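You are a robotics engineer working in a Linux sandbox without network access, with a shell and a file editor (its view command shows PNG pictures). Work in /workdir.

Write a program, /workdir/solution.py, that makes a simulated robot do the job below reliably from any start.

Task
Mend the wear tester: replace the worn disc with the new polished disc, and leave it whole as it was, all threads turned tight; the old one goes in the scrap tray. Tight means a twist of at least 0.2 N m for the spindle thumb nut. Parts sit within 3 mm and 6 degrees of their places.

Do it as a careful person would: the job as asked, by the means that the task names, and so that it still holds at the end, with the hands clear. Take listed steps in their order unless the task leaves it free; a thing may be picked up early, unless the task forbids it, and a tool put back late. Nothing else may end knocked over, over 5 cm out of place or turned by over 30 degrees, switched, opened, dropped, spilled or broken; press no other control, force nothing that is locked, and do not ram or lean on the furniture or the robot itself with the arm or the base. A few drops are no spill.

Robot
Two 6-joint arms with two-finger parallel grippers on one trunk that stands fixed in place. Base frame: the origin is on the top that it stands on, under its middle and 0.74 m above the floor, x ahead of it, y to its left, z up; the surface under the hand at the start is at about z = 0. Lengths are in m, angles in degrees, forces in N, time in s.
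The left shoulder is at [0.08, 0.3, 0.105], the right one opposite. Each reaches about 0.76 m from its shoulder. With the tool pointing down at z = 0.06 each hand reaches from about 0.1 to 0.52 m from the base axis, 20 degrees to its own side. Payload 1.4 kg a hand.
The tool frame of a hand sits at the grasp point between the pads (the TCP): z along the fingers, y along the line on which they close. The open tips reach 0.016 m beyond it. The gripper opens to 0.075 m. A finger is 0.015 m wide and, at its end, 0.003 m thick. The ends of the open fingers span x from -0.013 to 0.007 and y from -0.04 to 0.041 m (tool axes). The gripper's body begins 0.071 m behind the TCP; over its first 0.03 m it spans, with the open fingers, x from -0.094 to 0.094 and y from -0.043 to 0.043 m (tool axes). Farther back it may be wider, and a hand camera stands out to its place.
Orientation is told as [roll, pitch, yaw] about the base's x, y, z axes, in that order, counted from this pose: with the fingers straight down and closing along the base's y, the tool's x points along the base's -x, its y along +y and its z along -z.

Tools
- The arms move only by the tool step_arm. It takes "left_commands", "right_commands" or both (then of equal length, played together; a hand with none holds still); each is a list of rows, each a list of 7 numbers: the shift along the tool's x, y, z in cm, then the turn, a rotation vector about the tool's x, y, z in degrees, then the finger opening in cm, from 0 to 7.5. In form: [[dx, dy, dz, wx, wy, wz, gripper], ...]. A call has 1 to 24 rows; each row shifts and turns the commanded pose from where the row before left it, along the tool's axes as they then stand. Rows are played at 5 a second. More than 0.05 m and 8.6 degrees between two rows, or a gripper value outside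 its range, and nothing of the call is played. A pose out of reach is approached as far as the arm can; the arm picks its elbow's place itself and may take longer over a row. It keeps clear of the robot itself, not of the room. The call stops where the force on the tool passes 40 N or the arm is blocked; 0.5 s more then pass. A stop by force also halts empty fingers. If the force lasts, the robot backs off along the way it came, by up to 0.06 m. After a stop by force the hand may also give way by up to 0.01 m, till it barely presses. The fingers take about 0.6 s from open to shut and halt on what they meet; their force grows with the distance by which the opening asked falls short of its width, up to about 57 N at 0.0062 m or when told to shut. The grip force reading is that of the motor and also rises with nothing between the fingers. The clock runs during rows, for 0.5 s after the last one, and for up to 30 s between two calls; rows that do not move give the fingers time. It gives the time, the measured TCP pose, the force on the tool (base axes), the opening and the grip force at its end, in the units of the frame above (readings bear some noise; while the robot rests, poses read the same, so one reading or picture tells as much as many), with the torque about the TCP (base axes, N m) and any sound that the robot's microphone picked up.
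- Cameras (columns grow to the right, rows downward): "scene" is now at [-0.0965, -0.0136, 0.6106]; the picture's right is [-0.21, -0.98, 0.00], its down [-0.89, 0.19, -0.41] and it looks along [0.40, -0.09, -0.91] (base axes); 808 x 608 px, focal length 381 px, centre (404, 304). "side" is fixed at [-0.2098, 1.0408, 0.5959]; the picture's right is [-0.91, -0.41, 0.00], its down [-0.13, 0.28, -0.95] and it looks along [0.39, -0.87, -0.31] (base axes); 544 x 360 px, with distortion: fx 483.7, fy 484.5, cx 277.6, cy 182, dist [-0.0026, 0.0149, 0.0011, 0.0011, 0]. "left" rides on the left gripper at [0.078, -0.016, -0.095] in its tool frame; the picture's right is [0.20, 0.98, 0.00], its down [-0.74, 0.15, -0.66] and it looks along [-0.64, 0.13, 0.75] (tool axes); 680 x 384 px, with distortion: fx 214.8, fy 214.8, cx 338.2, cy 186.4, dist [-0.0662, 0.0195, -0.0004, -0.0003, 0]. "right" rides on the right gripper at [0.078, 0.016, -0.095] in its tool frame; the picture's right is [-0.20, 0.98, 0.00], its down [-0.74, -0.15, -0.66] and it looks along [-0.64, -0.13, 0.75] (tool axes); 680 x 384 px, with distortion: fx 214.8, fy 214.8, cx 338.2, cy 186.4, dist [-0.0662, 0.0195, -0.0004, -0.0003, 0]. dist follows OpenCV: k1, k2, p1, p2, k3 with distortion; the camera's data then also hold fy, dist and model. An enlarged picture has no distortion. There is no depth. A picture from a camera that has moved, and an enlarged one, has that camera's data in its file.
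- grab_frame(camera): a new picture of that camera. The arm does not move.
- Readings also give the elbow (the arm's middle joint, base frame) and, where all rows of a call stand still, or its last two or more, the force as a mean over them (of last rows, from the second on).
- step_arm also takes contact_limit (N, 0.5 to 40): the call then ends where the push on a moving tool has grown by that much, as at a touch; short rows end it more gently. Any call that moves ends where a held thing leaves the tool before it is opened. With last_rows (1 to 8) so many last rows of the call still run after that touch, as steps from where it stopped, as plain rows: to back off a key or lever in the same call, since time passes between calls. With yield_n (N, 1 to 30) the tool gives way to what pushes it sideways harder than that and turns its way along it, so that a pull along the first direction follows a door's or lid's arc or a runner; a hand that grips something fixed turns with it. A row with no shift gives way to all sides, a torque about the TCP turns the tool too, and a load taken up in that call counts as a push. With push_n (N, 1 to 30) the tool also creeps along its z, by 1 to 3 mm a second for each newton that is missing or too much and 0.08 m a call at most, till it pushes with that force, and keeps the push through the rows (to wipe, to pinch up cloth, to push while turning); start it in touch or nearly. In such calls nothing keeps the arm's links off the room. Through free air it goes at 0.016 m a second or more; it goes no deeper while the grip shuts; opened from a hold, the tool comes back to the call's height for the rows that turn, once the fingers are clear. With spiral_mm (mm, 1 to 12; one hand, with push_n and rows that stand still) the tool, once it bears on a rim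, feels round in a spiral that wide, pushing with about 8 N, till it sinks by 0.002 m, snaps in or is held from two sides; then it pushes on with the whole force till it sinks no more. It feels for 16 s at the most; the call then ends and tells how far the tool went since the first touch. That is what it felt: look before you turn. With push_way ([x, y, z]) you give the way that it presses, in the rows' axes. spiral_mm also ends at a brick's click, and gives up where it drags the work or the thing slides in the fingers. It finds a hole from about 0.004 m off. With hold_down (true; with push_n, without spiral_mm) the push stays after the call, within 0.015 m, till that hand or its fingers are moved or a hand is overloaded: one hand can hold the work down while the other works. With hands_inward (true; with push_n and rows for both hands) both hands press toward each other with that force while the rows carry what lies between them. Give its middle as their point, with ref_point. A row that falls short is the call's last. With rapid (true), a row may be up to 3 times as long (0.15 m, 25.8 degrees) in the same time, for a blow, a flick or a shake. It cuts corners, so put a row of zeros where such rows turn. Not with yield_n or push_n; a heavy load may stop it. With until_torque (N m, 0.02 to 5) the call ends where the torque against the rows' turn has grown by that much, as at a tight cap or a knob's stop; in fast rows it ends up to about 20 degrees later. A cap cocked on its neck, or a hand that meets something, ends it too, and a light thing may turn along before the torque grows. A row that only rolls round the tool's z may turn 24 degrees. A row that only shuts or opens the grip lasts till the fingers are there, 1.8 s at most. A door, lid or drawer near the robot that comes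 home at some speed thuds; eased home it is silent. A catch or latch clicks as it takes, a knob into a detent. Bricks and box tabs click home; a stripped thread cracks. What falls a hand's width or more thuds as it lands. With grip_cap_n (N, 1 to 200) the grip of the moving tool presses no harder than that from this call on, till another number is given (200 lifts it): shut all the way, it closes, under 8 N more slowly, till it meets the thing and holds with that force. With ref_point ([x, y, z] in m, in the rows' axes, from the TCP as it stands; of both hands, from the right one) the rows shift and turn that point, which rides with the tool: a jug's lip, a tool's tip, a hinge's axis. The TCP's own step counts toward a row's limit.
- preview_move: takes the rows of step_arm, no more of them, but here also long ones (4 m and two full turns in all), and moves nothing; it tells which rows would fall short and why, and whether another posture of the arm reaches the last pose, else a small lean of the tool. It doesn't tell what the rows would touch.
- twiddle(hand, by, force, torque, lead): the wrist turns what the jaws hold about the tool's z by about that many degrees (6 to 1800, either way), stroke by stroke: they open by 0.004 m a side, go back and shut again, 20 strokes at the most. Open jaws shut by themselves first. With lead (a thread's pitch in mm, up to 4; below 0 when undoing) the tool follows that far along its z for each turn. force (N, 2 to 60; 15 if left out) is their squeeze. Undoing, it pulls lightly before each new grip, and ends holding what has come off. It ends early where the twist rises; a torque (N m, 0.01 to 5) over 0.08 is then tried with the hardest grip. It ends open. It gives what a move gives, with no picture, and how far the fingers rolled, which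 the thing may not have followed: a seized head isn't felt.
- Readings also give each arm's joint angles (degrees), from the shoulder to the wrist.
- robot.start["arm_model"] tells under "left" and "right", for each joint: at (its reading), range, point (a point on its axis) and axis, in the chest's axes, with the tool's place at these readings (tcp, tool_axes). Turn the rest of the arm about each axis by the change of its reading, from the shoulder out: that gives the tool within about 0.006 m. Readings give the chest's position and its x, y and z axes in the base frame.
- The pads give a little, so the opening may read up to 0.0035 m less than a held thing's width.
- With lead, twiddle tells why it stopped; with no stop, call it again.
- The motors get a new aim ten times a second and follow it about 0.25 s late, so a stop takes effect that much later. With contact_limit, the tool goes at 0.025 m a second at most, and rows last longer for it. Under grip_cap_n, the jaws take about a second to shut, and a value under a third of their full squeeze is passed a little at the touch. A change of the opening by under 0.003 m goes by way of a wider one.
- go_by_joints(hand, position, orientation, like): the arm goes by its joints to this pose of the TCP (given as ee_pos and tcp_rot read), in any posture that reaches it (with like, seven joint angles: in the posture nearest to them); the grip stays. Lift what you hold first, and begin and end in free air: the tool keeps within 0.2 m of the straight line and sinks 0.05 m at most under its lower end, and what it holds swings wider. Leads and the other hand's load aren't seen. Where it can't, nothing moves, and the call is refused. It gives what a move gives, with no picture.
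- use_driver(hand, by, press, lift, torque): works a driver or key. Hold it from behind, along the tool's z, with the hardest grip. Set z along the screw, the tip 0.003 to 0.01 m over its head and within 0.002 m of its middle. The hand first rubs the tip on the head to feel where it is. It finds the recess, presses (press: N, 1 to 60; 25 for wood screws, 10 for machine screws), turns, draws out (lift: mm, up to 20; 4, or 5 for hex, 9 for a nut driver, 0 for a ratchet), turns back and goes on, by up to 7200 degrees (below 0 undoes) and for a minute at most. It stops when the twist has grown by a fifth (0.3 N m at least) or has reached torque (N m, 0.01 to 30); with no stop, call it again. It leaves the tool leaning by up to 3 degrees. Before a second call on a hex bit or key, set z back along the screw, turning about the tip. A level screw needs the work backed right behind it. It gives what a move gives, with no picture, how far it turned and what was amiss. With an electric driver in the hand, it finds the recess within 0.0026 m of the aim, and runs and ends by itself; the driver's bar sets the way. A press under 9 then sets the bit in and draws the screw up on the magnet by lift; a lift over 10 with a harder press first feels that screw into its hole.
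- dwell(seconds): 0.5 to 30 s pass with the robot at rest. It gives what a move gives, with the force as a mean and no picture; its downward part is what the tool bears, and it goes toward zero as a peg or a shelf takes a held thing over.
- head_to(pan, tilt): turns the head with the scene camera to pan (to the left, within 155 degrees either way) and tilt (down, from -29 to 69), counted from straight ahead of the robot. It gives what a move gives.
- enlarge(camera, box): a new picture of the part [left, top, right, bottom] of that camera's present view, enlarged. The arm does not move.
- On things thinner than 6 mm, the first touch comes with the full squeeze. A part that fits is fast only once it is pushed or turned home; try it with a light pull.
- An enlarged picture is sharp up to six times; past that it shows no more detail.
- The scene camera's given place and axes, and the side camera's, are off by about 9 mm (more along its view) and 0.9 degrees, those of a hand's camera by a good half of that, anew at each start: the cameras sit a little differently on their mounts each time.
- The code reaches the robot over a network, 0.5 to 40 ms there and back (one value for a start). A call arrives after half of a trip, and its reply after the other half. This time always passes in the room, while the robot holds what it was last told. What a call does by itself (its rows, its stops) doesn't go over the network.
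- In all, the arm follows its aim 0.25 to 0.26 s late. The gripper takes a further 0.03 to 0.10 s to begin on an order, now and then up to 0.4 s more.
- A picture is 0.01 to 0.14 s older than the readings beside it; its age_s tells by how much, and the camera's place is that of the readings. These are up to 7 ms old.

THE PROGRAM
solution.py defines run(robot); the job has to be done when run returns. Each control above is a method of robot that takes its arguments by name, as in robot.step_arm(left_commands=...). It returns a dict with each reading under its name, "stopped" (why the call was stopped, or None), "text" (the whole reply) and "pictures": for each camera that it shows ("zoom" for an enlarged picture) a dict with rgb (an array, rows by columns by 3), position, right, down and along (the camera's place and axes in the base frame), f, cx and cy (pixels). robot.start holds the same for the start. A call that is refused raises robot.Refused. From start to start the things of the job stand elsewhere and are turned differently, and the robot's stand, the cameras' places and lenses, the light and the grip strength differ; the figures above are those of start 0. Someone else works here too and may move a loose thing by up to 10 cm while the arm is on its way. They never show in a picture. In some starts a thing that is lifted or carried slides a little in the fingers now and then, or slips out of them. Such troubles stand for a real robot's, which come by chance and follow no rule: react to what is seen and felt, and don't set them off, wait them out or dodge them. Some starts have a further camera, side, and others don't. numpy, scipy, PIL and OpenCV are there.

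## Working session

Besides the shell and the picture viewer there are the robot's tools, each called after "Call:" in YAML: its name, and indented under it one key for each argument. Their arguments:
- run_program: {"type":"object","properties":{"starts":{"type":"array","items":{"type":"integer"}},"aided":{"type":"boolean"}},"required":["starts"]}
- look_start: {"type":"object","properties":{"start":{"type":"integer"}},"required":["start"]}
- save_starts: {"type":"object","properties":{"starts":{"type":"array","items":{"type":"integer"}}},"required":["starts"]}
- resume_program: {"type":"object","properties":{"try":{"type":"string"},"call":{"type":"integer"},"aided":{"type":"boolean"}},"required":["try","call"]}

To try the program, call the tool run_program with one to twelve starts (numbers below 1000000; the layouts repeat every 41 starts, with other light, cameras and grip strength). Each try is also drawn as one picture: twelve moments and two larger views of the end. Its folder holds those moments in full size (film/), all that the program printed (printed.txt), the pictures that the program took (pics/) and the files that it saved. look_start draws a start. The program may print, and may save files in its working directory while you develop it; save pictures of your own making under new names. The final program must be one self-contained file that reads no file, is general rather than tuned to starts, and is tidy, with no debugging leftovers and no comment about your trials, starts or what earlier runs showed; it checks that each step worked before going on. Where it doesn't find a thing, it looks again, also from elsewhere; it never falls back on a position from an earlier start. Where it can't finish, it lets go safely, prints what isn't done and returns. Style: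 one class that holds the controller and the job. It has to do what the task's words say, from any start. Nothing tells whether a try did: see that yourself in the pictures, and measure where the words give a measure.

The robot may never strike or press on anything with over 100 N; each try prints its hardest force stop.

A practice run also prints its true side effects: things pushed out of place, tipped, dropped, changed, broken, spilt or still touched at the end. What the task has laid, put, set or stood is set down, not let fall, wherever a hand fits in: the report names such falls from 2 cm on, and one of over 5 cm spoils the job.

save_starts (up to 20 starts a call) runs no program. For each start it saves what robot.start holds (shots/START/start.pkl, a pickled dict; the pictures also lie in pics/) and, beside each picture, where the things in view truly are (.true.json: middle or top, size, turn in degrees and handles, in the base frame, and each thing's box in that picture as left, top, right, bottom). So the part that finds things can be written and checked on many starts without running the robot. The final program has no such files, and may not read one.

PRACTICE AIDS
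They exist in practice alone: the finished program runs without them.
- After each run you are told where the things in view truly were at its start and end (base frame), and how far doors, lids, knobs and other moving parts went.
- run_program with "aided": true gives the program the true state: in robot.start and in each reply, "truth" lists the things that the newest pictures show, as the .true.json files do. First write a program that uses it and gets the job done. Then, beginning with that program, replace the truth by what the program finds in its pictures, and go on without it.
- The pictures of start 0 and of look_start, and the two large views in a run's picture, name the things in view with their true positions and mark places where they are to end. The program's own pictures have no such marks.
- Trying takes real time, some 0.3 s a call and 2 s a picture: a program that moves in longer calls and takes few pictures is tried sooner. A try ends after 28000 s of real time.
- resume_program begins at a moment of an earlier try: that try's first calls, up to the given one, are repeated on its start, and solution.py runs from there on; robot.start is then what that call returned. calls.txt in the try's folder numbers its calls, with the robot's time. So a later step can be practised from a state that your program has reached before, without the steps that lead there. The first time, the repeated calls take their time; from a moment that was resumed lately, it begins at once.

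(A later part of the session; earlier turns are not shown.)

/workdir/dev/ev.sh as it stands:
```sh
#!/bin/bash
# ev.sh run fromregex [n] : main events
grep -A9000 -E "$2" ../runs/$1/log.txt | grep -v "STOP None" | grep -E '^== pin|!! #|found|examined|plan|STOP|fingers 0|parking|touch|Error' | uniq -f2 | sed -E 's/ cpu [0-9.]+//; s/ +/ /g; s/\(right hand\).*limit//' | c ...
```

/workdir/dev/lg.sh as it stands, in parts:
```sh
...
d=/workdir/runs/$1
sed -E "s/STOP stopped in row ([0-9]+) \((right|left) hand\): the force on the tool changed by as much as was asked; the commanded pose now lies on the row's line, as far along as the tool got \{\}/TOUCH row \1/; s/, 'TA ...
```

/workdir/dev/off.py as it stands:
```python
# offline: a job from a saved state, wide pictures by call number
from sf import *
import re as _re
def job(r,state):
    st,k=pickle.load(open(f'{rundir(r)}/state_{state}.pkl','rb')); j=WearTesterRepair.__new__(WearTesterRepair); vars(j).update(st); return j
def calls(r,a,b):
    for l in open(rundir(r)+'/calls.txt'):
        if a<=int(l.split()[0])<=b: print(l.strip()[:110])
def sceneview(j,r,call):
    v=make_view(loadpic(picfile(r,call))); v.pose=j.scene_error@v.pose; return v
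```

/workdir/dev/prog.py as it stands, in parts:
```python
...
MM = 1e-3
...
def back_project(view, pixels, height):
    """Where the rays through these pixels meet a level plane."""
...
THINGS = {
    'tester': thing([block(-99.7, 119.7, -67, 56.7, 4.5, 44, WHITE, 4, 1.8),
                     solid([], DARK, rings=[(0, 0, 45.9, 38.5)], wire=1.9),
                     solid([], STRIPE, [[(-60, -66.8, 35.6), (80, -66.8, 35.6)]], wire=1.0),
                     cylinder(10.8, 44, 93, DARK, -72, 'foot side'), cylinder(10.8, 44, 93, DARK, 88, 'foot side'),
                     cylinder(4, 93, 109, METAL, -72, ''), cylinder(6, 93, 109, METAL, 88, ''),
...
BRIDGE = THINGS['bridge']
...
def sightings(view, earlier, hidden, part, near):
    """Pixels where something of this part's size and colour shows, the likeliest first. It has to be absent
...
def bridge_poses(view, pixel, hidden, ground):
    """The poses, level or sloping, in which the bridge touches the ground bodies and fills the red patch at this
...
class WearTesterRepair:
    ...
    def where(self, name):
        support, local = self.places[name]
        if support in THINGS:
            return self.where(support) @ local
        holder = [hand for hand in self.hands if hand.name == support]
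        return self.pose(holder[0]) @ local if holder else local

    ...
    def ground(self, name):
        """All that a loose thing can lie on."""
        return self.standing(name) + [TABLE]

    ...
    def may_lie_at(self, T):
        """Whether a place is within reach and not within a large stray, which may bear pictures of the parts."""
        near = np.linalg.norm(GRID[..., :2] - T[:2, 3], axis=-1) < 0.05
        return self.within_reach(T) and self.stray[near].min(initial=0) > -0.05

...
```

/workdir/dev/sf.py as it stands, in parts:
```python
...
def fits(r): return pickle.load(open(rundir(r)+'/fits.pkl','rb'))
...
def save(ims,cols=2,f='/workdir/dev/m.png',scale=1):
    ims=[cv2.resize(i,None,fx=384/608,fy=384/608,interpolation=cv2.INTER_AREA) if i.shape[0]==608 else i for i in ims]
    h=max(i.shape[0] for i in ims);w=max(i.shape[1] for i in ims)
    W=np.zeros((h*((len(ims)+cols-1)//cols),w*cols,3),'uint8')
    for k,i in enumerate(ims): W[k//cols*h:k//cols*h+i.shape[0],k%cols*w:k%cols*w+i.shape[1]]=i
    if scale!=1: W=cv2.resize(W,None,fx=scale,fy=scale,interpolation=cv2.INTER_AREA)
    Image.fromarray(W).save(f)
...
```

Call:
run_program:
  starts: [214,215,216,217,218,220,221,222,223,224,244,246]

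```text
start 214: the program ran to its end; ended at 580 s after 384 calls; force stops 0; side effects: none; picture: runs/035_start214/film.png
truly, at the start (base frame, m): wear tester base middle [0.264, -0.103, 0.055], turned -43.0 degrees; polished disc middle [0.338, -0.317, 0.02], turned -95.0 degrees; clamp washer middle [0.26, -0.093, 0.07], turned -43.0 degrees; pin bridge middle [0.266, -0.098, 0.105], turned -43.0 degrees; wear pin middle [0.277, -0.109, 0.117], turned -43.0 degrees; pin weight middle [0.277, -0.109, 0.148], turned -43.0 degrees; spindle thumb nut middle [0.26, -0.093, 0.081], turned -43.0 degrees; worn disc middle [0.26, -0.093, 0.062], turned -43.0 degrees; scrap tray floor top [0.336, 0.168, 0.004], turned -88.0 degrees; disc stand middle [0.338, -0.317, 0.012], turned -95.0 degrees; scrap tray middle [0.336, 0.168, 0.014], turned -88.0 degrees; leaflet middle [0.525, -0.438, 0.133], turned -85.0 degrees
truly, at the end (base frame, m): wear tester base middle [0.264, -0.103, 0.055], turned -43.0 degrees; polished disc middle [0.26, -0.093, 0.062], turned -104.0 degrees; clamp washer middle [0.26, -0.093, 0.07], turned -2.0 degrees; pin bridge middle [0.266, -0.098, 0.105], turned -44.0 degrees; wear pin middle [0.277, -0.108, 0.117], turned -44.0 degrees; pin weight middle [0.278, -0.108, 0.148], turned -52.0 degrees; spindle thumb nut middle [0.26, -0.093, 0.081], turned 145.0 degrees; worn disc middle [0.338, 0.166, 0.008], turned 12.0 degrees; scrap tray floor top [0.337, 0.169, 0.004], turned -89.0 degrees; disc stand middle [0.335, -0.317, 0.012], turned -95.0 degrees; leaflet middle [0.525, -0.438, 0.133], turned -85.0 degrees; scrap tray middle [0.337, 0.169, 0.014], turned -89.0 degrees
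calls 384 t 580.3 cpu 48

start 215: the program ran to its end; ended at 577 s after 375 calls; force stops 0; side effects: none; picture: runs/035_start215/film.png
truly, at the start (base frame, m): wear tester base middle [0.339, -0.107, 0.055], turned -71.0 degrees; polished disc middle [0.333, -0.346, 0.02], turned -57.0 degrees; clamp washer middle [0.341, -0.096, 0.07], turned -71.0 degrees; pin bridge middle [0.343, -0.103, 0.105], turned -71.0 degrees; wear pin middle [0.348, -0.117, 0.117], turned -71.0 degrees; pin weight middle [0.348, -0.117, 0.148], turned -71.0 degrees; spindle thumb nut middle [0.341, -0.096, 0.081], turned -71.0 degrees; worn disc middle [0.341, -0.096, 0.062], turned -71.0 degrees; scrap tray floor top [0.389, 0.166, 0.004], turned -100.0 degrees; disc stand middle [0.333, -0.346, 0.012], turned -57.0 degrees; scrap tray middle [0.389, 0.166, 0.014], turned -100.0 degrees; leaflet middle [0.565, -0.39, 0.133], turned -95.0 degrees
truly, at the end (base frame, m): wear tester base middle [0.339, -0.107, 0.055], turned -71.0 degrees; polished disc middle [0.34, -0.096, 0.062], turned 40.0 degrees; clamp washer middle [0.34, -0.096, 0.07], turned -70.0 degrees; pin bridge middle [0.343, -0.103, 0.105], turned -71.0 degrees; wear pin middle [0.348, -0.117, 0.117], turned -73.0 degrees; pin weight middle [0.349, -0.116, 0.148], turned -55.0 degrees; spindle thumb nut middle [0.34, -0.096, 0.081], turned 88.0 degrees; worn disc middle [0.391, 0.169, 0.008], turned 30.0 degrees; scrap tray floor top [0.389, 0.166, 0.004], turned -100.0 degrees; disc stand middle [0.332, -0.345, 0.012], turned -57.0 degrees; scrap tray middle [0.389, 0.166, 0.014], turned -100.0 degrees; leaflet middle [0.565, -0.39, 0.133], turned -95.0 degrees; yellow exposure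 panel middle [0.236, -0.843, 0.068], turned -90.0 degrees; purple exposure panel middle [0.308, -0.843, 0.068], turned -90.0 degrees
calls 375 t 577.2 cpu 56

start 216: the program ran to its end; ended at 628 s after 383 calls; force stops 0; side effects: none; picture: runs/035_start216/film.png
truly, at the start (base frame, m): wear tester base middle [0.249, -0.169, 0.055], turned -104.0 degrees; polished disc middle [0.22, -0.39, 0.02], turned -87.0 degrees; clamp washer middle [0.256, -0.161, 0.07], turned -104.0 degrees; pin bridge middle [0.254, -0.169, 0.105], turned -104.0 degrees; wear pin middle [0.251, -0.183, 0.117], turned -104.0 degrees; pin weight middle [0.251, -0.183, 0.148], turned -104.0 degrees; spindle thumb nut middle [0.256, -0.161, 0.081], turned -104.0 degrees; worn disc middle [0.256, -0.161, 0.062], turned -104.0 degrees; scrap tray floor top [0.34, 0.094, 0.004], turned -77.0 degrees; disc stand middle [0.22, -0.39, 0.012], turned -87.0 degrees; scrap tray middle [0.34, 0.094, 0.014], turned -77.0 degrees; leaflet middle [0.495, -0.46, 0.133], turned -82.0 degrees
truly, at the end (base frame, m): wear tester base middle [0.249, -0.169, 0.055], turned -104.0 degrees; polished disc middle [0.256, -0.161, 0.062], turned -53.0 degrees; clamp washer middle [0.256, -0.161, 0.07], turned -84.0 degrees; pin bridge middle [0.255, -0.168, 0.105], turned -103.0 degrees; wear pin middle [0.251, -0.182, 0.117], turned -103.0 degrees; pin weight middle [0.251, -0.181, 0.148], turned -98.0 degrees; spindle thumb nut middle [0.256, -0.161, 0.081], turned 106.0 degrees; worn disc middle [0.343, 0.094, 0.008], turned -82.0 degrees; scrap tray floor top [0.34, 0.094, 0.004], turned -78.0 degrees; disc stand middle [0.219, -0.39, 0.012], turned -87.0 degrees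; leaflet middle [0.495, -0.46, 0.133], turned -82.0 degrees; scrap tray middle [0.34, 0.094, 0.014], turned -78.0 degrees
calls 383 t 627.8 cpu 52

start 217: the program ran to its end; ended at 634 s after 387 calls; force stops 0; side effects: none; picture: runs/035_start217/film.png
truly, at the start (base frame, m): wear tester base middle [0.262, -0.04, 0.055], turned -97.0 degrees; polished disc middle [0.232, -0.324, 0.02], turned -116.0 degrees; clamp washer middle [0.268, -0.03, 0.07], turned -97.0 degrees; pin bridge middle [0.267, -0.038, 0.105], turned -97.0 degrees; wear pin middle [0.265, -0.053, 0.117], turned -97.0 degrees; pin weight middle [0.265, -0.053, 0.148], turned -97.0 degrees; spindle thumb nut middle [0.268, -0.03, 0.081], turned -97.0 degrees; worn disc middle [0.268, -0.03, 0.062], turned -97.0 degrees; scrap tray floor top [0.129, 0.166, 0.004], turned -88.0 degrees; disc stand middle [0.232, -0.324, 0.012], turned -116.0 degrees; leaflet middle [0.456, -0.402, 0.133], turned -89.0 degrees; scrap tray middle [0.129, 0.166, 0.014], turned -88.0 degrees
truly, at the end (base frame, m): wear tester base middle [0.262, -0.04, 0.055], turned -97.0 degrees; polished disc middle [0.268, -0.031, 0.062], turned 2.0 degrees; clamp washer middle [0.268, -0.031, 0.07], turned -88.0 degrees; pin bridge middle [0.267, -0.038, 0.105], turned -97.0 degrees; wear pin middle [0.266, -0.054, 0.117], turned -97.0 degrees; pin weight middle [0.267, -0.054, 0.148], turned -86.0 degrees; spindle thumb nut middle [0.268, -0.03, 0.081], turned 58.0 degrees; worn disc middle [0.132, 0.157, 0.008], turned -58.0 degrees; scrap tray floor top [0.129, 0.166, 0.004], turned -88.0 degrees; disc stand middle [0.231, -0.324, 0.012], turned -116.0 degrees; leaflet middle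 [0.456, -0.402, 0.133], turned -89.0 degrees; scrap tray middle [0.129, 0.166, 0.014], turned -88.0 degrees; purple exposure panel middle [0.208, -0.843, 0.068], turned -90.0 degrees; yellow exposure panel middle [0.136, -0.843, 0.068], turned -90.0 degrees
calls 387 t 634.4 cpu 76

start 218: the program ran to its end; ended at 667 s after 410 calls; force stops 0; side effects: none; picture: runs/035_start218/film.png
truly, at the start (base frame, m): wear tester base middle [0.249, -0.167, 0.055], turned -136.0 degrees; polished disc middle [0.183, -0.37, 0.02], turned -85.0 degrees; clamp washer middle [0.26, -0.163, 0.07], turned -136.0 degrees; pin bridge middle [0.254, -0.169, 0.105], turned -136.0 degrees; wear pin middle [0.243, -0.179, 0.117], turned -136.0 degrees; pin weight middle [0.243, -0.179, 0.148], turned -136.0 degrees; spindle thumb nut middle [0.26, -0.163, 0.081], turned -136.0 degrees; worn disc middle [0.26, -0.163, 0.062], turned -136.0 degrees; scrap tray floor top [0.24, 0.149, 0.004], turned -62.0 degrees; leaflet middle [0.503, -0.42, 0.133], turned -90.0 degrees; scrap tray middle [0.24, 0.149, 0.014], turned -62.0 degrees; disc stand middle [0.183, -0.37, 0.012], turned -85.0 degrees
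truly, at the end (base frame, m): wear tester base middle [0.249, -0.167, 0.055], turned -136.0 degrees; polished disc middle [0.259, -0.163, 0.062], turned -176.0 degrees; clamp washer middle [0.259, -0.163, 0.07], turned 156.0 degrees; pin bridge middle [0.253, -0.169, 0.105], turned -136.0 degrees; wear pin middle [0.243, -0.18, 0.117], turned -135.0 degrees; pin weight middle [0.244, -0.18, 0.148], turned -139.0 degrees; spindle thumb nut middle [0.26, -0.163, 0.081], turned 76.0 degrees; worn disc middle [0.24, 0.148, 0.008], turned -153.0 degrees; scrap tray floor top [0.241, 0.149, 0.004], turned -62.0 degrees; disc stand middle [0.183, -0.37, 0.012], turned -85.0 degrees; leaflet middle [0.503, -0.42, 0.133], turned -90.0 degrees; scrap tray middle [0.241, 0.149, 0.014], turned -62.0 degrees
Setback: the washer is not where it was
calls 410 t 667.2 cpu 78

start 220: the program ran to its end; ended at 617 s after 385 calls; force stops 0; side effects: none; picture: runs/035_start220/film.png
truly, at the start (base frame, m): wear tester base middle [0.304, -0.08, 0.055], turned -103.0 degrees; polished disc middle [0.208, -0.339, 0.02], turned -81.0 degrees; clamp washer middle [0.311, -0.071, 0.07], turned -103.0 degrees; pin bridge middle [0.309, -0.079, 0.105], turned -103.0 degrees; wear pin middle [0.306, -0.094, 0.117], turned -103.0 degrees; pin weight middle [0.306, -0.094, 0.148], turned -103.0 degrees; spindle thumb nut middle [0.311, -0.071, 0.081], turned -103.0 degrees; worn disc middle [0.311, -0.071, 0.062], turned -103.0 degrees; scrap tray floor top [0.262, 0.149, 0.004], turned -80.0 degrees; disc stand middle [0.208, -0.339, 0.012], turned -81.0 degrees; leaflet middle [0.461, -0.429, 0.133], turned -91.0 degrees; scrap tray middle [0.262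, 0.149, 0.014], turned -80.0 degrees
truly, at the end (base frame, m): wear tester base middle [0.304, -0.08, 0.055], turned -103.0 degrees; polished disc middle [0.31, -0.071, 0.062], turned 47.0 degrees; clamp washer middle [0.311, -0.071, 0.07], turned -103.0 degrees; pin bridge middle [0.309, -0.079, 0.105], turned -103.0 degrees; wear pin middle [0.306, -0.094, 0.117], turned -104.0 degrees; pin weight middle [0.307, -0.094, 0.148], turned -92.0 degrees; spindle thumb nut middle [0.311, -0.071, 0.081], turned 63.0 degrees; worn disc middle [0.263, 0.15, 0.008], turned -82.0 degrees; scrap tray floor top [0.263, 0.15, 0.004], turned -81.0 degrees; disc stand middle [0.207, -0.338, 0.012], turned -81.0 degrees; leaflet middle [0.461, -0.429, 0.133], turned -91.0 degrees; scrap tray middle [0.263, 0.15, 0.014], turned -81.0 degrees
calls 385 t 616.6 cpu 64

start 221: the program ran to its end; ended at 685 s after 425 calls; force stops 0; side effects: none; picture: runs/035_start221/film.png
truly, at the start (base frame, m): wear tester base middle [0.245, 0.009, 0.055], turned -78.0 degrees; polished disc middle [0.331, -0.237, 0.02], turned -98.0 degrees; clamp washer middle [0.248, 0.019, 0.07], turned -78.0 degrees; pin bridge middle [0.25, 0.012, 0.105], turned -78.0 degrees; wear pin middle [0.253, -0.003, 0.117], turned -78.0 degrees; pin weight middle [0.253, -0.003, 0.148], turned -78.0 degrees; spindle thumb nut middle [0.248, 0.019, 0.081], turned -78.0 degrees; worn disc middle [0.248, 0.019, 0.062], turned -78.0 degrees; scrap tray floor top [0.426, 0.126, 0.004], turned -71.0 degrees; disc stand middle [0.331, -0.237, 0.012], turned -98.0 degrees; leaflet middle [0.53, -0.209, 0.133], turned -99.0 degrees; scrap tray middle [0.426, 0.126, 0.014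], turned -71.0 degrees
truly, at the end (base frame, m): wear tester base middle [0.245, 0.009, 0.055], turned -78.0 degrees; polished disc middle [0.248, 0.019, 0.062], turned -8.0 degrees; clamp washer middle [0.248, 0.019, 0.07], turned -97.0 degrees; pin bridge middle [0.25, 0.011, 0.105], turned -78.0 degrees; wear pin middle [0.253, -0.004, 0.117], turned -78.0 degrees; pin weight middle [0.252, -0.005, 0.148], turned -78.0 degrees; spindle thumb nut middle [0.248, 0.019, 0.081], turned 130.0 degrees; worn disc middle [0.429, 0.128, 0.008], turned -41.0 degrees; scrap tray floor top [0.426, 0.127, 0.004], turned -71.0 degrees; disc stand middle [0.329, -0.238, 0.012], turned -98.0 degrees; yellow exposure panel middle [0.236, -0.793, 0.068], turned -90.0 degrees; purple exposure panel middle [0.308, -0.793, 0.068], turned -90.0 degrees; leaflet middle [0.53, -0.209, 0.133], turned -99.0 degrees; green exposure panel middle [0.236, -0.855, 0.068], turned -90.0 degrees
Setback: the nut is not where it was
Setback: the nut slipped out of the fingers
calls 425 t 684.7 cpu 75

start 222: the program ran to its end; ended at 1390 s after 500 calls; force stops 0; side effects: none; picture: runs/035_start222/film.png
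truly, at the start (base frame, m): wear tester base middle [0.217, -0.116, 0.055], turned -108.0 degrees; polished disc middle [0.222, -0.308, 0.02], turned -81.0 degrees; clamp washer middle [0.225, -0.108, 0.07], turned -108.0 degrees; pin bridge middle [0.222, -0.116, 0.105], turned -108.0 degrees; wear pin middle [0.217, -0.13, 0.117], turned -108.0 degrees; pin weight middle [0.217, -0.13, 0.148], turned -108.0 degrees; spindle thumb nut middle [0.225, -0.108, 0.081], turned -108.0 degrees; worn disc middle [0.225, -0.108, 0.062], turned -108.0 degrees; scrap tray floor top [0.394, 0.11, 0.004], turned -86.0 degrees; leaflet middle [0.542, -0.432, 0.133], turned -80.0 degrees; disc stand middle [0.222, -0.308, 0.012], turned -81.0 degrees; scrap tray middle [0.394, 0.11, 0.014], turned -86.0 degrees
truly, at the end (base frame, m): wear tester base middle [0.217, -0.116, 0.055], turned -108.0 degrees; polished disc middle [0.224, -0.108, 0.062], turned -69.0 degrees; clamp washer middle [0.225, -0.109, 0.07], turned -118.0 degrees; pin bridge middle [0.055, -0.597, 0.012], turned 90.0 degrees; wear pin middle [0.057, -0.581, 0.051], turned 88.0 degrees; pin weight middle [0.14, 0.061, 0.012], turned -95.0 degrees; spindle thumb nut middle [0.225, -0.108, 0.081], turned 82.0 degrees; worn disc middle [0.399, 0.106, 0.008], turned -90.0 degrees; scrap tray floor top [0.393, 0.109, 0.004], turned -86.0 degrees; disc stand middle [0.22, -0.309, 0.012], turned -81.0 degrees; leaflet middle [0.545, -0.432, 0.133], turned -80.0 degrees
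truly, parts that move: hand crockmeter carriage slides from -80 (shut) to 10 (open) mm: 0 at the start, 0 to 0 on the way, 0 at the end
Setback: the bridge slipped out of the fingers
Not done (the pin is nowhere to be seen): bridge to tester; weight to pin
calls 500 t 1390.2 cpu 776

start 223: the program ran to its end; ended at 657 s after 428 calls; force stops 1, the hardest at 40 N; side effects: none; picture: runs/035_start223/film.png
truly, at the start (base frame, m): wear tester base middle [0.295, -0.121, 0.055], turned -72.0 degrees; polished disc middle [0.431, -0.314, 0.02], turned -24.0 degrees; clamp washer middle [0.297, -0.11, 0.07], turned -72.0 degrees; pin bridge middle [0.299, -0.118, 0.105], turned -72.0 degrees; wear pin middle [0.304, -0.132, 0.117], turned -72.0 degrees; pin weight middle [0.304, -0.132, 0.148], turned -72.0 degrees; spindle thumb nut middle [0.297, -0.11, 0.081], turned -72.0 degrees; worn disc middle [0.297, -0.11, 0.062], turned -72.0 degrees; scrap tray floor top [0.206, 0.102, 0.004], turned -53.0 degrees; disc stand middle [0.431, -0.314, 0.012], turned -24.0 degrees; scrap tray middle [0.206, 0.102, 0.014], turned -53.0 degrees; leaflet middle [0.665, -0.147, 0.133], turned -50.0 degrees
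truly, at the end (base frame, m): wear tester base middle [0.295, -0.121, 0.055], turned -72.0 degrees; polished disc middle [0.297, -0.11, 0.062], turned 69.0 degrees; clamp washer middle [0.297, -0.11, 0.07], turned -63.0 degrees; pin bridge middle [0.3, -0.118, 0.105], turned -72.0 degrees; wear pin middle [0.304, -0.133, 0.117], turned -67.0 degrees; pin weight middle [0.303, -0.133, 0.148], turned -75.0 degrees; spindle thumb nut middle [0.297, -0.11, 0.081], turned 77.0 degrees; worn disc middle [0.208, 0.101, 0.008], turned -133.0 degrees; scrap tray floor top [0.206, 0.102, 0.004], turned -53.0 degrees; disc stand middle [0.429, -0.314, 0.012], turned -24.0 degrees; scrap tray middle [0.206, 0.102, 0.014], turned -53.0 degrees
Setback: the washer is not where it was
Setback: the washer is not where it was
calls 428 t 656.7 cpu 76

start 224: the program ran to its end; ended at 594 s after 389 calls; force stops 0; side effects: none; picture: runs/035_start224/film.png
truly, at the start (base frame, m): wear tester base middle [0.293, -0.119, 0.055], turned -49.0 degrees; polished disc middle [0.363, -0.377, 0.02], turned -76.0 degrees; clamp washer middle [0.29, -0.109, 0.07], turned -49.0 degrees; pin bridge middle [0.295, -0.115, 0.105], turned -49.0 degrees; wear pin middle [0.305, -0.126, 0.117], turned -49.0 degrees; pin weight middle [0.305, -0.126, 0.148], turned -49.0 degrees; spindle thumb nut middle [0.29, -0.109, 0.081], turned -49.0 degrees; worn disc middle [0.29, -0.109, 0.062], turned -49.0 degrees; scrap tray floor top [0.471, 0.098, 0.004], turned -88.0 degrees; disc stand middle [0.363, -0.377, 0.012], turned -76.0 degrees; leaflet middle [0.562, -0.342, 0.133], turned -89.0 degrees; scrap tray middle [0.471, 0.098, 0.014], turned -88.0 degrees
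truly, at the end (base frame, m): wear tester base middle [0.293, -0.119, 0.055], turned -49.0 degrees; polished disc middle [0.29, -0.109, 0.062], turned -80.0 degrees; clamp washer middle [0.289, -0.109, 0.07], turned 2.0 degrees; pin bridge middle [0.295, -0.114, 0.105], turned -49.0 degrees; wear pin middle [0.305, -0.125, 0.117], turned -50.0 degrees; pin weight middle [0.306, -0.125, 0.148], turned -39.0 degrees; spindle thumb nut middle [0.29, -0.109, 0.081], turned -57.0 degrees; worn disc middle [0.472, 0.1, 0.008], turned 4.0 degrees; scrap tray floor top [0.471, 0.098, 0.004], turned -88.0 degrees; disc stand middle [0.362, -0.376, 0.012], turned -76.0 degrees; leaflet middle [0.562, -0.342, 0.133], turned -89.0 degrees
Setback: the new disc did not go home
calls 389 t 594.3 cpu 46

start 244: the program ran to its end; ended at 412 s after 234 calls; force stops 0; side effects: none; picture: runs/035_start244/film.png
truly, at the start (base frame, m): wear tester base middle [0.177, -0.045, 0.055], turned -87.0 degrees; polished disc middle [0.163, -0.218, 0.02], turned -93.0 degrees; clamp washer middle [0.182, -0.034, 0.07], turned -87.0 degrees; pin bridge middle [0.182, -0.042, 0.105], turned -87.0 degrees; wear pin middle [0.183, -0.057, 0.117], turned -87.0 degrees; pin weight middle [0.183, -0.057, 0.148], turned -87.0 degrees; spindle thumb nut middle [0.181, -0.034, 0.081], turned -87.0 degrees; worn disc middle [0.182, -0.034, 0.062], turned -87.0 degrees; scrap tray floor top [0.353, 0.112, 0.004], turned -121.0 degrees; leaflet middle [0.507, -0.304, 0.133], turned -104.0 degrees; scrap tray middle [0.353, 0.112, 0.014], turned -121.0 degrees; disc stand middle [0.163, -0.218, 0.012], turned -93.0 degrees
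truly, at the end (base frame, m): wear tester base middle [0.177, -0.045, 0.055], turned -87.0 degrees; polished disc middle [0.281, -0.198, 0.004], turned 19.0 degrees; clamp washer middle [0.385, -0.066, 0.004], turned -115.0 degrees; pin bridge middle [0.067, -0.545, 0.012], turned 120.0 degrees; wear pin middle [0.061, -0.53, 0.051], turned 120.0 degrees; pin weight middle [0.325, -0.225, 0.012], turned -135.0 degrees; spindle thumb nut middle [0.281, -0.284, 0.008], turned -69.0 degrees; worn disc middle [0.353, 0.111, 0.008], turned -112.0 degrees; scrap tray floor top [0.353, 0.112, 0.004], turned -121.0 degrees; disc stand middle [0.156, -0.211, 0.012], turned -91.0 degrees; leaflet middle [0.507, -0.304, 0.133], turned -104.0 degrees; yellow exposure panel middle [0.236, -0.793, 0.068], turned -90.0 degrees; purple exposure panel middle [0.308, -0.793, 0.068], turned -90.0 degrees; scrap tray middle [0.353, 0.112, 0.014], turned -121.0 degrees
Setback: the nut slipped out of the fingers
Setback: the new disc slipped out of the fingers
Setback: the new disc is out of reach
Setback: the new disc is out of reach
Setback: the new disc is out of reach
Setback: the new disc is out of reach
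Setback: the new disc is out of reach
Setback: the new disc is out of reach
Setback: the new disc is out of reach
Not done (too many setbacks): new disc to tester; washer to tester; nut to tester; bridge to tester; weight to pin
calls 234 t 411.8 cpu 68

start 246: the program ran to its end; ended at 653 s after 414 calls; force stops 0; side effects: none; picture: runs/035_start246/film.png
truly, at the start (base frame, m): wear tester base middle [0.256, -0.151, 0.055], turned -114.0 degrees; polished disc middle [0.181, -0.378, 0.02], turned -100.0 degrees; clamp washer middle [0.265, -0.144, 0.07], turned -114.0 degrees; pin bridge middle [0.262, -0.152, 0.105], turned -114.0 degrees; wear pin middle [0.256, -0.165, 0.117], turned -114.0 degrees; pin weight middle [0.256, -0.165, 0.148], turned -114.0 degrees; spindle thumb nut middle [0.265, -0.144, 0.081], turned -114.0 degrees; worn disc middle [0.265, -0.144, 0.062], turned -114.0 degrees; scrap tray floor top [0.353, 0.082, 0.004], turned -109.0 degrees; leaflet middle [0.521, -0.497, 0.133], turned -90.0 degrees; scrap tray middle [0.353, 0.082, 0.014], turned -109.0 degrees; disc stand middle [0.181, -0.378, 0.012], turned -100.0 degrees
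truly, at the end (base frame, m): wear tester base middle [0.256, -0.151, 0.055], turned -114.0 degrees; polished disc middle [0.265, -0.144, 0.062], turned -174.0 degrees; clamp washer middle [0.265, -0.144, 0.07], turned -106.0 degrees; pin bridge middle [0.262, -0.152, 0.105], turned -114.0 degrees; wear pin middle [0.256, -0.166, 0.117], turned -114.0 degrees; pin weight middle [0.257, -0.167, 0.148], turned -113.0 degrees; spindle thumb nut middle [0.265, -0.144, 0.081], turned 38.0 degrees; worn disc middle [0.356, 0.08, 0.008], turned -100.0 degrees; scrap tray floor top [0.353, 0.082, 0.004], turned -109.0 degrees; disc stand middle [0.181, -0.378, 0.012], turned -100.0 degrees; leaflet middle [0.521, -0.497, 0.133], turned -90.0 degrees
Setback: the nut did not catch the thread
calls 414 t 653.4 cpu 65
```

```bash
cd /workdir/dev; grep -A42 -m1 "== bridge -> tester" ../runs/035_start222/log.txt | sed -E "s/ +/ /g; s/ merit 0\.[0-9]+//; s/, 'TABLE'//; s/\| truth None.*//" | cut -c1-140 | head -44
```

```text
== bridge -> tester #335 t=533.4
 plan merit 10.3 right [-90 277 18 -5 0 1] w 28 down 0->0 cpu 0.0
 #338 travel right [-90 277 143 -5 0 1] cpu 0.4 gaps [31. 20.] from [ 16. 114.] to [31. 92.] n 33
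 #339 fit90 look_at ['pin'] d[0.0 0.2 -1.9|2.4 0.8 -0.1] share 0.89 n 189 ev 71
 #340 descend z 40.0 calls 1 miss[-1.1 1.5 -1.6|0.3 0.1 0.3] trim[-1.2 0.9 0.8|-0.3 -0.1 -0.6] F[-1.2, -1.0, 1.7]
 #341 fit91 look_at ['pin'] d[-3.7 5.7 -0.1|-0.1 -0.3 0.4] share 0.83 n 182 ev 54
 #344 descend z 18.0 calls 3 miss[2.4 2.6 -1.3|0.0 0.5 -0.2] trim[-5.8 -0.0 -2.1|0.6 0.1 0.1] F[1.2, -0.2, 3.9]
 #345 fingers 0 gap 27.8 force 55.8 F[1.1, 0.8, 2.5]
 #347 fit92 look_at_load ['bridge'] d[-0.5 -0.1 -0.4|-0.1 0.1 0.3] share 0.88 n 164 ev 76
 #348 step_arm {} STOP stopped in row 13 (right hand): the held thing left the tool; the commanded pose is now the measured one {} F[-0.8, 3
!! #348 the bridge slipped out of the fingers
!! back off #348
 #349 fingers 56 gap 56.3 force 0.0 F[1.0, -1.1, -0.6]
== bridge -> tester #350 t=569.1
 #351 travel right [ 44 214 235 -18 0 -50] cpu 1.5 gaps [77. -4.] from [183. 164.] to [77. 6.] n 23
 #352 fit93 look_at ['new disc'] d[12.1 5.3 -1.5|1.0 -1.4 -0.4] share 0.92 n 437 ev 188
 #353 fit94 identify ['bridge'] d[-0.2 -0.6 -0.5|-0.3 -0.3 -0.1] share 0.10 n 25 ev -41 tilt 0 z 92
 #353 fit95 identify ['bridge'] d[-0.4 0.4 -1.3|1.3 3.5 0.1] share 0.20 n 53 ev -41 tilt 4 z 107
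 identify 2 guesses cpu 0.2
 #356 travel right [-45 200 210 -20 0 90] cpu 1.0 gaps [104. -12.] from [104. 8.] to [143. 99.] n 30
 #358 fit100 identify ['bridge'] d[-4.4 -3.4 -3.0|2.5 -1.3 -1.8] share 0.72 n 113 ev 54 tilt 148 z -3
 #358 fit108 identify ['bridge'] d[-4.0 -2.6 -3.8|3.3 -1.7 -1.9] share 0.69 n 111 ev 49 tilt 148 z -4
 #358 fit96 identify ['bridge'] d[-4.2 -1.7 -3.9|3.8 -1.9 -1.9] share 0.68 n 102 ev 46 tilt 33 z -4
 identify 16 guesses cpu 2.5
 #358 examine bridge table mid [ 0.494 -0.555 0.055] tilt 148 yaw -49 
 #360 travel right [ -30 504 175 -14 0 -100] cpu 2.7 gaps [ 59. -12.] from [145. 100.] to [59. -4.] n 40
 #361 fit112 look_at ['new disc'] d[0.0 0.0 0.0|0.0 0.0 0.0] share 0.00 n 0 ev 0
 #362 fit153 identify ['bridge'] d[0.5 -1.7 -4.8|0.3 -3.2 -0.7] share 0.20 n 33 ev -15 tilt 132 z -21
 #362 fit155 identify ['bridge'] d[10.5 -0.5 14.5|2.1 6.7 0.9] share 0.22 n 40 ev -15 tilt 123 z -11
 #362 fit121 identify ['bridge'] d[10.2 -2.4 11.6|-0.4 1.0 1.9] share 0.22 n 42 ev -16 tilt 128 z 8
 identify 49 guesses cpu 8.7
 #362 examined None
 #364 fit181 identify ['bridge'] d[3.9 1.2 16.3|-1.8 17.4 -0.0] share 0.53 n 124 ev 49 tilt 118 z 8
 #364 fit190 identify ['bridge'] d[0.5 -1.6 -6.5|1.3 3.2 -0.3] share 0.61 n 109 ev 45 tilt 177 z -15
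 #364 fit179 identify ['bridge'] d[1.2 0.3 4.8|-0.6 7.4 -0.1] share 0.58 n 102 ev 43 tilt 38 z 1
 identify 32 guesses cpu 5.6
 #364 examine bridge table mid [ 0.504 -0.636 0.018] tilt 180 yaw 99 
 #365 travel right [-37 477 138 -12 0 0] cpu 2.1 gaps [ 98. -12.] from [133. -4.] to [98. 26.] n 19
 #366 fit241 identify ['bridge'] d[-16.3 -0.2 -15.2|0.8 -7.4 -0.1] share 0.63 n 115 ev 44 tilt 97 z -12
 #366 fit233 identify ['bridge'] d[-15.4 -1.2 -16.3|0.8 -8.5 -0.2] share 0.60 n 107 ev 40 tilt 81 z -14
 #366 fit209 identify ['bridge'] d[-15.3 3.9 -17.9|1.7 -9.0 0.1] share 0.57 n 101 ev 35 tilt 99 z -15
 identify 49 guesses cpu 9.2
 #366 fit284 identify ['bridge'] d[3.9 0.4 -6.0|0.2 -1.1 -0.0] share 0.46 n 91 ev 26 tilt 135 z -11
```

```bash
cd /workdir/dev; grep -A52 -m1 "== new disc -> tester" ../runs/035_start244/log.txt | sed -E "s/ +/ /g; s/ merit 0\.[0-9]+//; s/, 'TABLE'//; s/\| truth None.*//" | cut -c1-140 | head -44
```

```text
== new disc -> tester #196 t=330.2
 plan merit 5.9 right [ 34 121 29 13 27 -64] w 58 down 0->0 cpu 0.5
 #198 travel left [ 50 200 210 -20 0 0] cpu 0.7 gaps [42. 24.] from [27. 24.] to [145. 24.] n 26
 #200 travel right [ 34 121 62 13 27 -64] cpu 3.2 gaps [ 22. -17.] from [126. 27.] to [22. 16.] n 28
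 #201 fit104 look_at ['new disc'] d[3.6 -1.1 1.3|-3.9 -0.1 -0.1] share 0.91 n 588 ev 256
 #202 descend z 43.2 calls 1 miss[0.4 0.2 0.6|-0.2 -0.6 0.2] trim[2.0 -0.4 -1.6|-0.3 0.7 0.2] F[-3.1, 0.0, 0.4]
 #203 fit105 look_at ['new disc'] d[0.4 -0.7 -0.2|0.1 0.5 -0.1] share 0.88 n 610 ev 263
 #204 descend z 29.4 calls 1 miss[-0.9 -0.3 -0.5|0.1 0.0 0.2] trim[2.5 -0.2 -1.1|-0.5 0.1 0.4] F[0.1, 0.2, 1.1]
 #205 fingers 0 gap 57.5 force 54.2 F[1.5, -1.0, 1.5]
 #207 fit106 look_at_load ['new disc'] d[-0.2 0.2 0.8|-0.3 -0.2 -0.1] share 0.87 n 192 ev 79
 #208 step_arm {} STOP stopped in row 11 (right hand): the held thing left the tool; the commanded pose is now the measured one {} F[-0.6, 1
!! #208 the new disc slipped out of the fingers
!! back off #208
 #209 fingers 56 gap 55.7 force 0.0 F[-0.6, 0.5, 0.9]
== new disc -> tester #210 t=365.8
 #211 travel right [ 66 279 158 0 0 0] cpu 1.4 gaps [ 47. -17.] from [102. -20.] to [47. 93.] n 17
 #212 fit107 look_at ['tester'] d[0.1 0.2 0.6|-0.1 -0.2 -0.0] share 0.88 n 507 ev 247
 #213 fit108 identify ['new disc'] d[0.2 0.2 -2.3|-0.9 0.6 -0.0] share 0.25 n 59 ev -23 tilt 1 z 56
 #213 fit109 identify ['new disc'] d[0.0 -0.8 1.0|0.2 -0.3 -0.0] share 0.24 n 61 ev -24 tilt 0 z 85
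 identify 2 guesses cpu 0.1
 #214 travel right [ 35 170 98 0 0 -50] cpu 0.2 gaps [25. 4.] from [50. 82.] to [25. 9.] n 14
 #215 fit110 look_at ['stand'] d[-7.8 10.8 -2.7|2.3 -0.6 1.9] share 0.85 n 310 ev 122
 #216 fit111 identify ['new disc'] d[-0.1 -0.8 0.9|-0.1 -0.0 -0.0] share 0.04 n 10 ev -44 tilt 0 z 18
 #216 fit112 identify ['new disc'] d[0.2 1.6 -1.9|0.2 -0.0 0.0] share 0.03 n 8 ev -46 tilt 0 z 23
 identify 2 guesses cpu 0.2
 #218 fit122 identify ['new disc'] d[8.7 3.3 0.0|-0.6 6.8 3.7] share 0.81 n 76 ev 24 tilt 97 z -0
 #218 fit115 identify ['new disc'] d[-7.0 8.6 -0.1|1.1 -5.3 -1.4] share 0.59 n 149 ev 20 tilt 20 z 68
 #218 fit117 identify ['new disc'] d[-17.4 -8.1 -1.0|1.3 3.0 -3.9] share 0.51 n 133 ev 18 tilt 24 z 65
 identify 21 guesses cpu 2.9
 #218 examine new disc table mid [ 0.2 -0.043 0.029] tilt 90 yaw -86 
 #219 travel right [ 62 293 119 0 0 0] cpu 0.8 gaps [21. 4.] from [22. 17.] to [ 21. 109.] n 18
 #220 fit134 identify ['new disc'] d[-0.4 0.5 -2.5|-0.5 5.3 2.7] share 0.64 n 54 ev 11 tilt 95 z -3
 #220 fit141 identify ['new disc'] d[-4.4 14.7 -0.8|-0.8 1.5 -1.3] share 0.60 n 55 ev 11 tilt 92 z -1
 #220 fit140 identify ['new disc'] d[-0.6 -4.0 -1.2|0.1 5.0 -0.7] share 0.62 n 55 ev 10 tilt 95 z -1
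 identify 12 guesses cpu 1.1
 #220 examined mid [ 0.199 -0.042 0.029] tilt 90 yaw -84 
 #220 found new disc table mid [ 0.199 -0.042 0.029] tilt 90 yaw -84 
 plan merit -42.4 right [ 62 289 34 -34 -23 -54] w 58 down 12->0 cpu 0.7
!! #220 the new disc is out of reach
!! back off #220
 #221 fingers 95 gap 74.8 force 0.0 F[0.2, 1.5, 2.0]
== new disc -> tester #222 t=390.7
 plan merit -42.4 right [ 62 289 34 -34 -23 -54] w 58 down 12->0 cpu 0.6
!! #222 the new disc is out of reach
```

```bash
cd /workdir/dev; W=150 ./ev.sh 035_start222 "the bridge slipped" 40 | sed 's/| truth None.*//'; grep -n "travel\|identify \['pin" ../runs/035_start222/log.txt | sed -n '/#349/,$p' | head -0
```

```text
!! #348 the bridge slipped out of the fingers
 #362 examined None
 #366 examined mid [ 0.528 -0.598 0.021] tilt 135 yaw -80 
 #366 found bridge table mid [ 0.528 -0.598 0.021] tilt 135 yaw -80 
 #498 found pin lost mid [ 0.151 -0.536 0.237] tilt 12 yaw 116 
```

View /workdir/runs/035_start222/film.png

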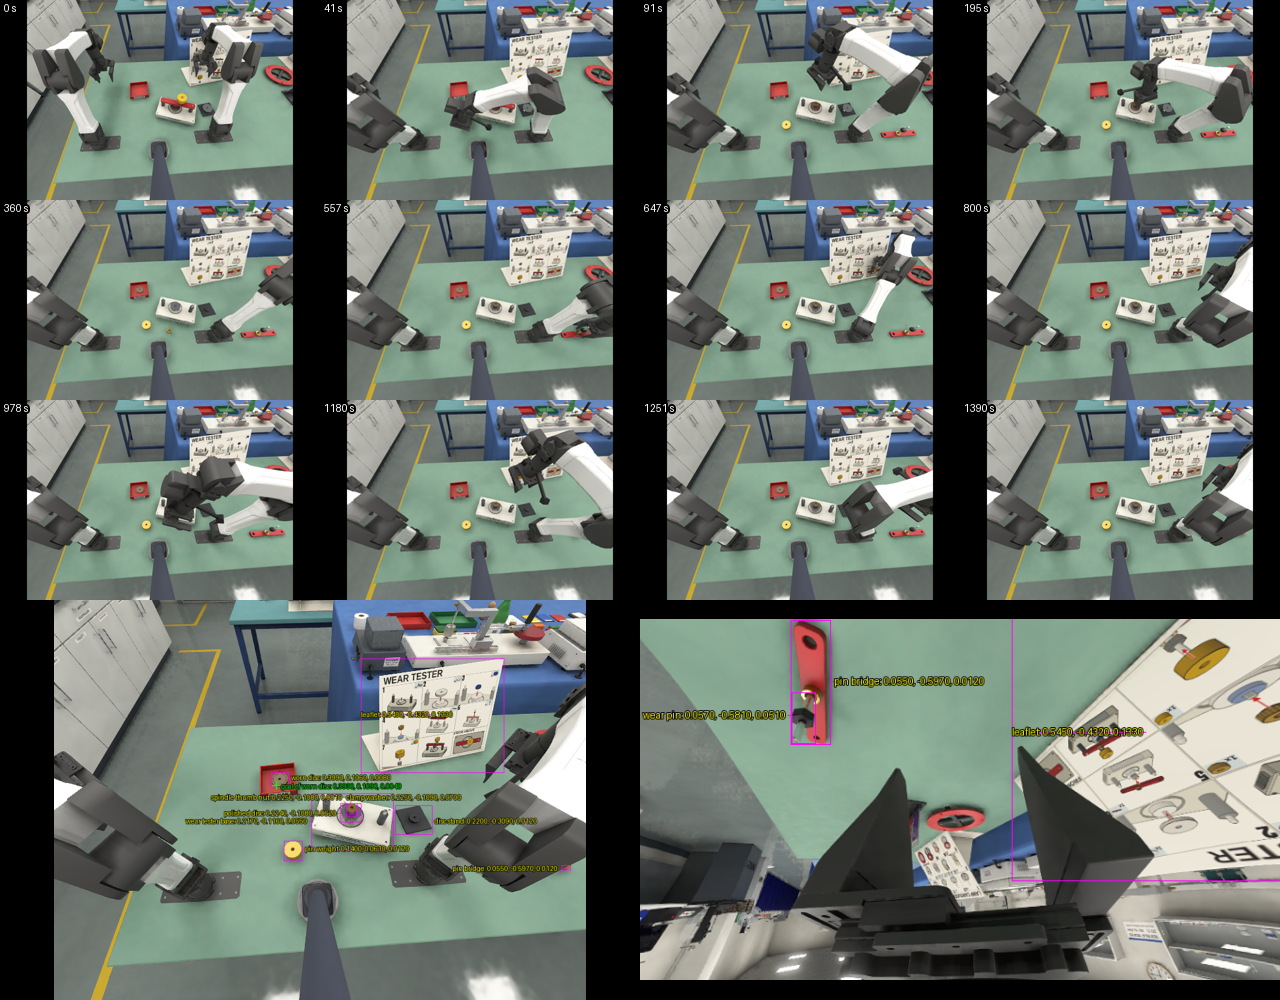

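```bash
cd /workdir/dev; cat > t49.py <<'E'
from off import *
r='035_start222'; j=job(r,350); F=fits(r)
calls(r,353,359)
part=BRIDGE; ims=[]
for call,fi in ((354,94),(357,100)):
    for h in j.hands: h.read=F[fi]['reads'][h.name]
    wide=sceneview(j,r,call); ground=j.ground('bridge'); last=j.places['bridge']
    hidden=j.hidden(wide,[(THINGS['tray'].solids,j.where('tray'))],15*MM)
    im=wide.rgb.copy(); im[hidden>0]*=.6
    for p in sightings(wide,j.first_pictures,hidden,part,last[1][:3,3])[:8]:
        g=list(bridge_poses(wide,p,hidden,ground)); print(call,p,np.round(back_project(wide,p,0.01)[0],2),len(g),g and j.may_lie_at(g[0]))
        cv2.circle(im,tuple(p.astype(int)),8,(0,0,255),2)
    ims.append(im.astype('uint8'))
s=np.clip(128+j.stray*1500,0,255).astype('uint8')[::-1,::-1]
ims.append(np.repeat(cv2.resize(s,None,fx=1.5,fy=1.5)[...,None],3,2))
save(ims,3)
E
rm -f m.png; python3 t49.py
```

```text
353 577.0 s enlarge
354 577.2 s grab_frame
355 584.3 s step_arm
356 586.2 s step_arm
357 586.3 s grab_frame
358 586.5 s enlarge
359 597.7 s step_arm
354 [596. 312.] [ 0.28 -0.43  0.01] 0 []
354 [548. 338.] [ 0.23 -0.32  0.01] 0 []
354 [452. 313.] [ 0.3  -0.13  0.01] 0 []
354 [471. 198.] [ 0.64 -0.23  0.01] 0 []
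354 [361. 383.] [0.16 0.06 0.01] 0 []
354 [807. 211.] [ 0.54 -1.08  0.01] 0 []
354 [516.  96.] [ 1.15 -0.48  0.01] 0 []
354 [157. 350.] [0.25 0.45 0.01] 0 []
357 [622. 218.] [ 0.55 -0.6   0.01] 16 True
357 [613. 364.] [ 0.16 -0.42  0.01] 0 []
357 [627. 275.] [ 0.37 -0.54  0.01] 0 []
357 [807. 468.] [-0.04 -0.67  0.01] 0 []
357 [552. 331.] [ 0.24 -0.33  0.01] 0 []
357 [453. 314.] [ 0.29 -0.13  0.01] 0 []
357 [528. 195.] [ 0.65 -0.39  0.01] 0 []
357 [362. 384.] [0.16 0.06 0.01] 0 []
```

View /workdir/dev/m.png

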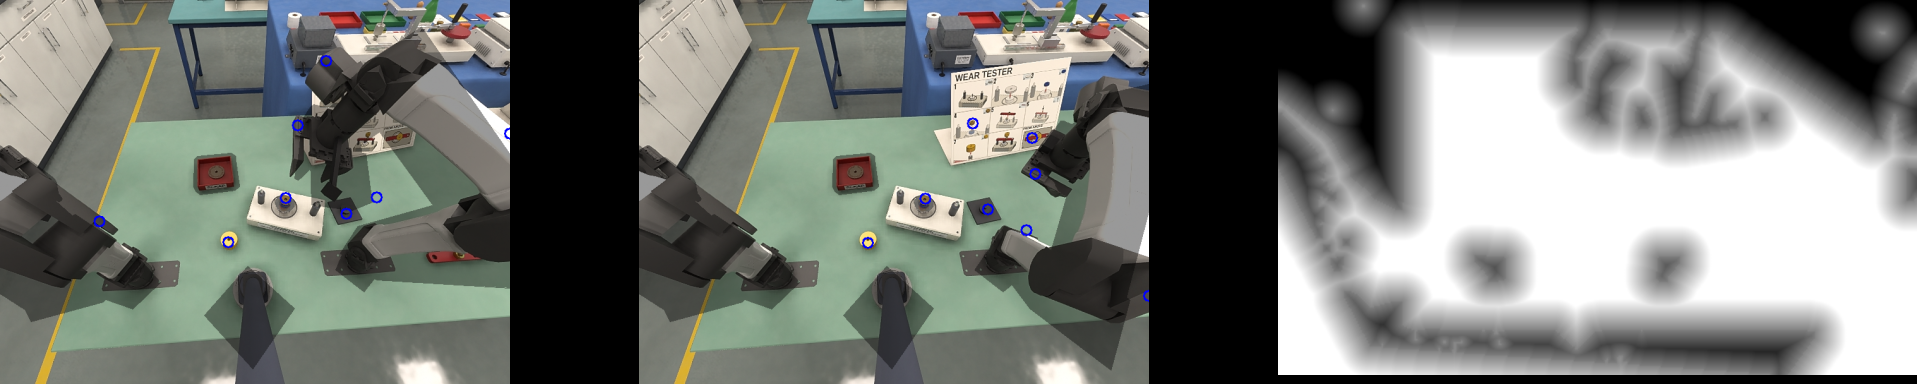

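```bash
cd /workdir/dev; f() { grep -B$3 -A$4 -m1 "$2" ../runs/$1/log.txt | sed -E "s/ +/ /g; s/ merit 0\.[0-9]+//; s/, 'TABLE'//; s/\| truth None.*//; s/ trim.*F/ F/" | cut -c1-150; echo; }; f 035_start218 "the washer is not" 9 0;  f 035_start221 "the nut is not" 8 0; f 035_start224 "did not go home" 7 0; f 035_start246 "did not catch" 7 0; W=150 ./ev.sh 035_start223 "== washer -> table" 14 | sed 's/| truth None.*//'
```

```text
 #212 descend z 100.3 calls 2 miss[0.7 0.4 1.4|-0.1 -0.3 -0.1] F[-2.7, 0.5, -2.1]
 #216 touch high 0.4 off[-0.4 0.6 0.8|0.6 0.4 -0.2]
 #217 fingers 78 gap 75.1 force 0.1 F[0.0, 0.1, -0.3]
 #219 fit66 look_at ['new disc'] d[0.3 0.0 0.0|-0.1 -0.2 0.0] share 0.94 n 519 ev 228
 #220 fit67 identify ['new disc'] d[0.1 0.4 0.2|-0.5 -0.0 -0.0] share 0.84 n 187 ev 49 tilt 0 z 59
== washer -> tester #220 t=366.3
 plan merit 10.6 right [-70 266 17 0 0 0] w 28 down 0->0 cpu 0.2
 #222 travel right [-70 266 48 0 0 0] cpu 0.7 gaps [25. 16.] from [18. 44.] to [27. 88.] n 36
 #223 fit68 look_at ['washer'] d[-0.0 -39.5 0.7|0.0 0.0 0.0] share 0.02 n 1 ev -12
!! #223 the washer is not where it was

 #239 touch high -0.7 off[-0.3 0.3 -0.6|0.6 -0.3 0.4]
 #240 fingers 48 gap 48.3 force 0.2 F[1.1, 1.4, 2.6]
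 #242 fit68 look_at ['new disc'] d[0.3 0.3 -0.3|-0.1 0.1 -0.0] share 0.83 n 649 ev 260
 #243 fit69 identify ['washer'] d[-0.6 -0.7 1.0|0.4 -0.4 -0.0] share 0.85 n 116 ev 24 tilt 1 z 67
== nut -> tester #243 t=382.1
 plan merit 9.7 right [ 75 234 20 0 0 0] w 27 down 0->0 cpu 0.0
 #244 travel right [ 75 234 56 0 0 0] cpu 0.1 gaps [25. 45.] from [ 20. 129.] to [25. 45.] n 13
 #245 fit70 look_at ['nut'] d[-23.0 35.2 4.7|0.1 0.1 0.0] share 0.09 n 6 ev -10
!! #245 the nut is not where it was

 #199 travel right [ 41 295 124 -6 -7 -50] cpu 0.1 gaps [27. 16.] from [24. 24.] to [ 27. 105.] n 20
 #200 fit54 look_at ['tester'] d[-0.8 1.4 -0.3|0.1 0.2 0.1] share 0.92 n 373 ev 196
 #201 fit55 look_at_load ['new disc'] d[0.6 -0.2 0.1|-0.2 -1.0 0.0] share 0.77 n 177 ev 52
 #202 descend z 108.2 calls 1 miss[0.4 -0.7 -2.0|0.0 0.4 -0.1] F[0.2, 1.5, -0.8]
 #203 fit56 look_at ['tester'] d[0.5 -0.1 -0.2|0.0 0.1 -0.0] share 0.92 n 364 ev 181
 #206 descend z 99.2 calls 3 miss[-1.5 -0.6 -1.3|-0.2 0.3 0.1] F[0.5, 0.0, -0.6]
 #209 touch high 24.9 off[-0.5 -0.4 26.0|0.2 -0.8 0.2]
!! #209 the new disc did not go home

 #268 fit86 look_at ['new disc'] d[-2.4 -1.9 -2.5|-0.2 0.3 0.4] share 0.92 n 450 ev 219
 #270 fit87 look_at ['new disc'] d[0.7 5.3 -4.3|0.1 0.7 -0.9] share 0.58 n 409 ev 106
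 #270 fit88 look_at ['new disc'] d[2.4 7.8 0.2|1.4 -0.4 0.0] share 0.85 n 590 ev 260
 #271 back miss[-0.6 0.6 0.7|0.1 -0.1 0.2]
 #273 descend z 106.8 calls 2 miss[0.7 0.4 -0.4|0.0 0.0 0.0] F[0.9, 0.3, -0.5]
 #279 fit89 look_at ['new disc'] d[-2.5 -8.0 -0.1|-1.2 0.5 -0.0] share 0.92 n 514 ev 218
 #279 pull True 9.3
!! #279 the nut did not catch the thread

 plan merit 10.6 right [ 37 314 83 0 0 1] w 28 down 0->0
 #151 fingers 0 gap 26.2 force 53.9 F[1.0, 0.1, 2.1]
 parking [-20 357 17 2 0 0] 0->0
 #160 touch high -2.8 off[-0.1 0.5 -2.5|-0.2 -0.2 -0.1]
 plan merit 8.3 left [-59 476 74 -15 8 26] w 58 down 0->0
 #174 fingers 0 gap 56.4 force 54.0 F[0.6, -0.8, 0.0]
 #186 touch high 1.8 off[-0.3 -0.8 2.2|0.0 -0.0 -0.0]
 plan merit 10.2 right [ -2 382 30 -8 0 -2] w 58 down 0->0
 #199 fingers 0 gap 56.5 force 53.4 F[2.3, 0.5, 0.9]
 #211 touch high -0.3 off[-0.3 0.7 0.0|0.7 -0.3 0.2]
 plan merit 10.6 right [-20 355 17 0 0 0] w 28 down 0->0
!! #218 the washer is not where it was
 #231 examined mid [ 0.286 -0.03 0.073] tilt 90 yaw 51 
 #231 found washer table mid [ 0.286 -0.03 0.073] tilt 90 yaw 51 
```

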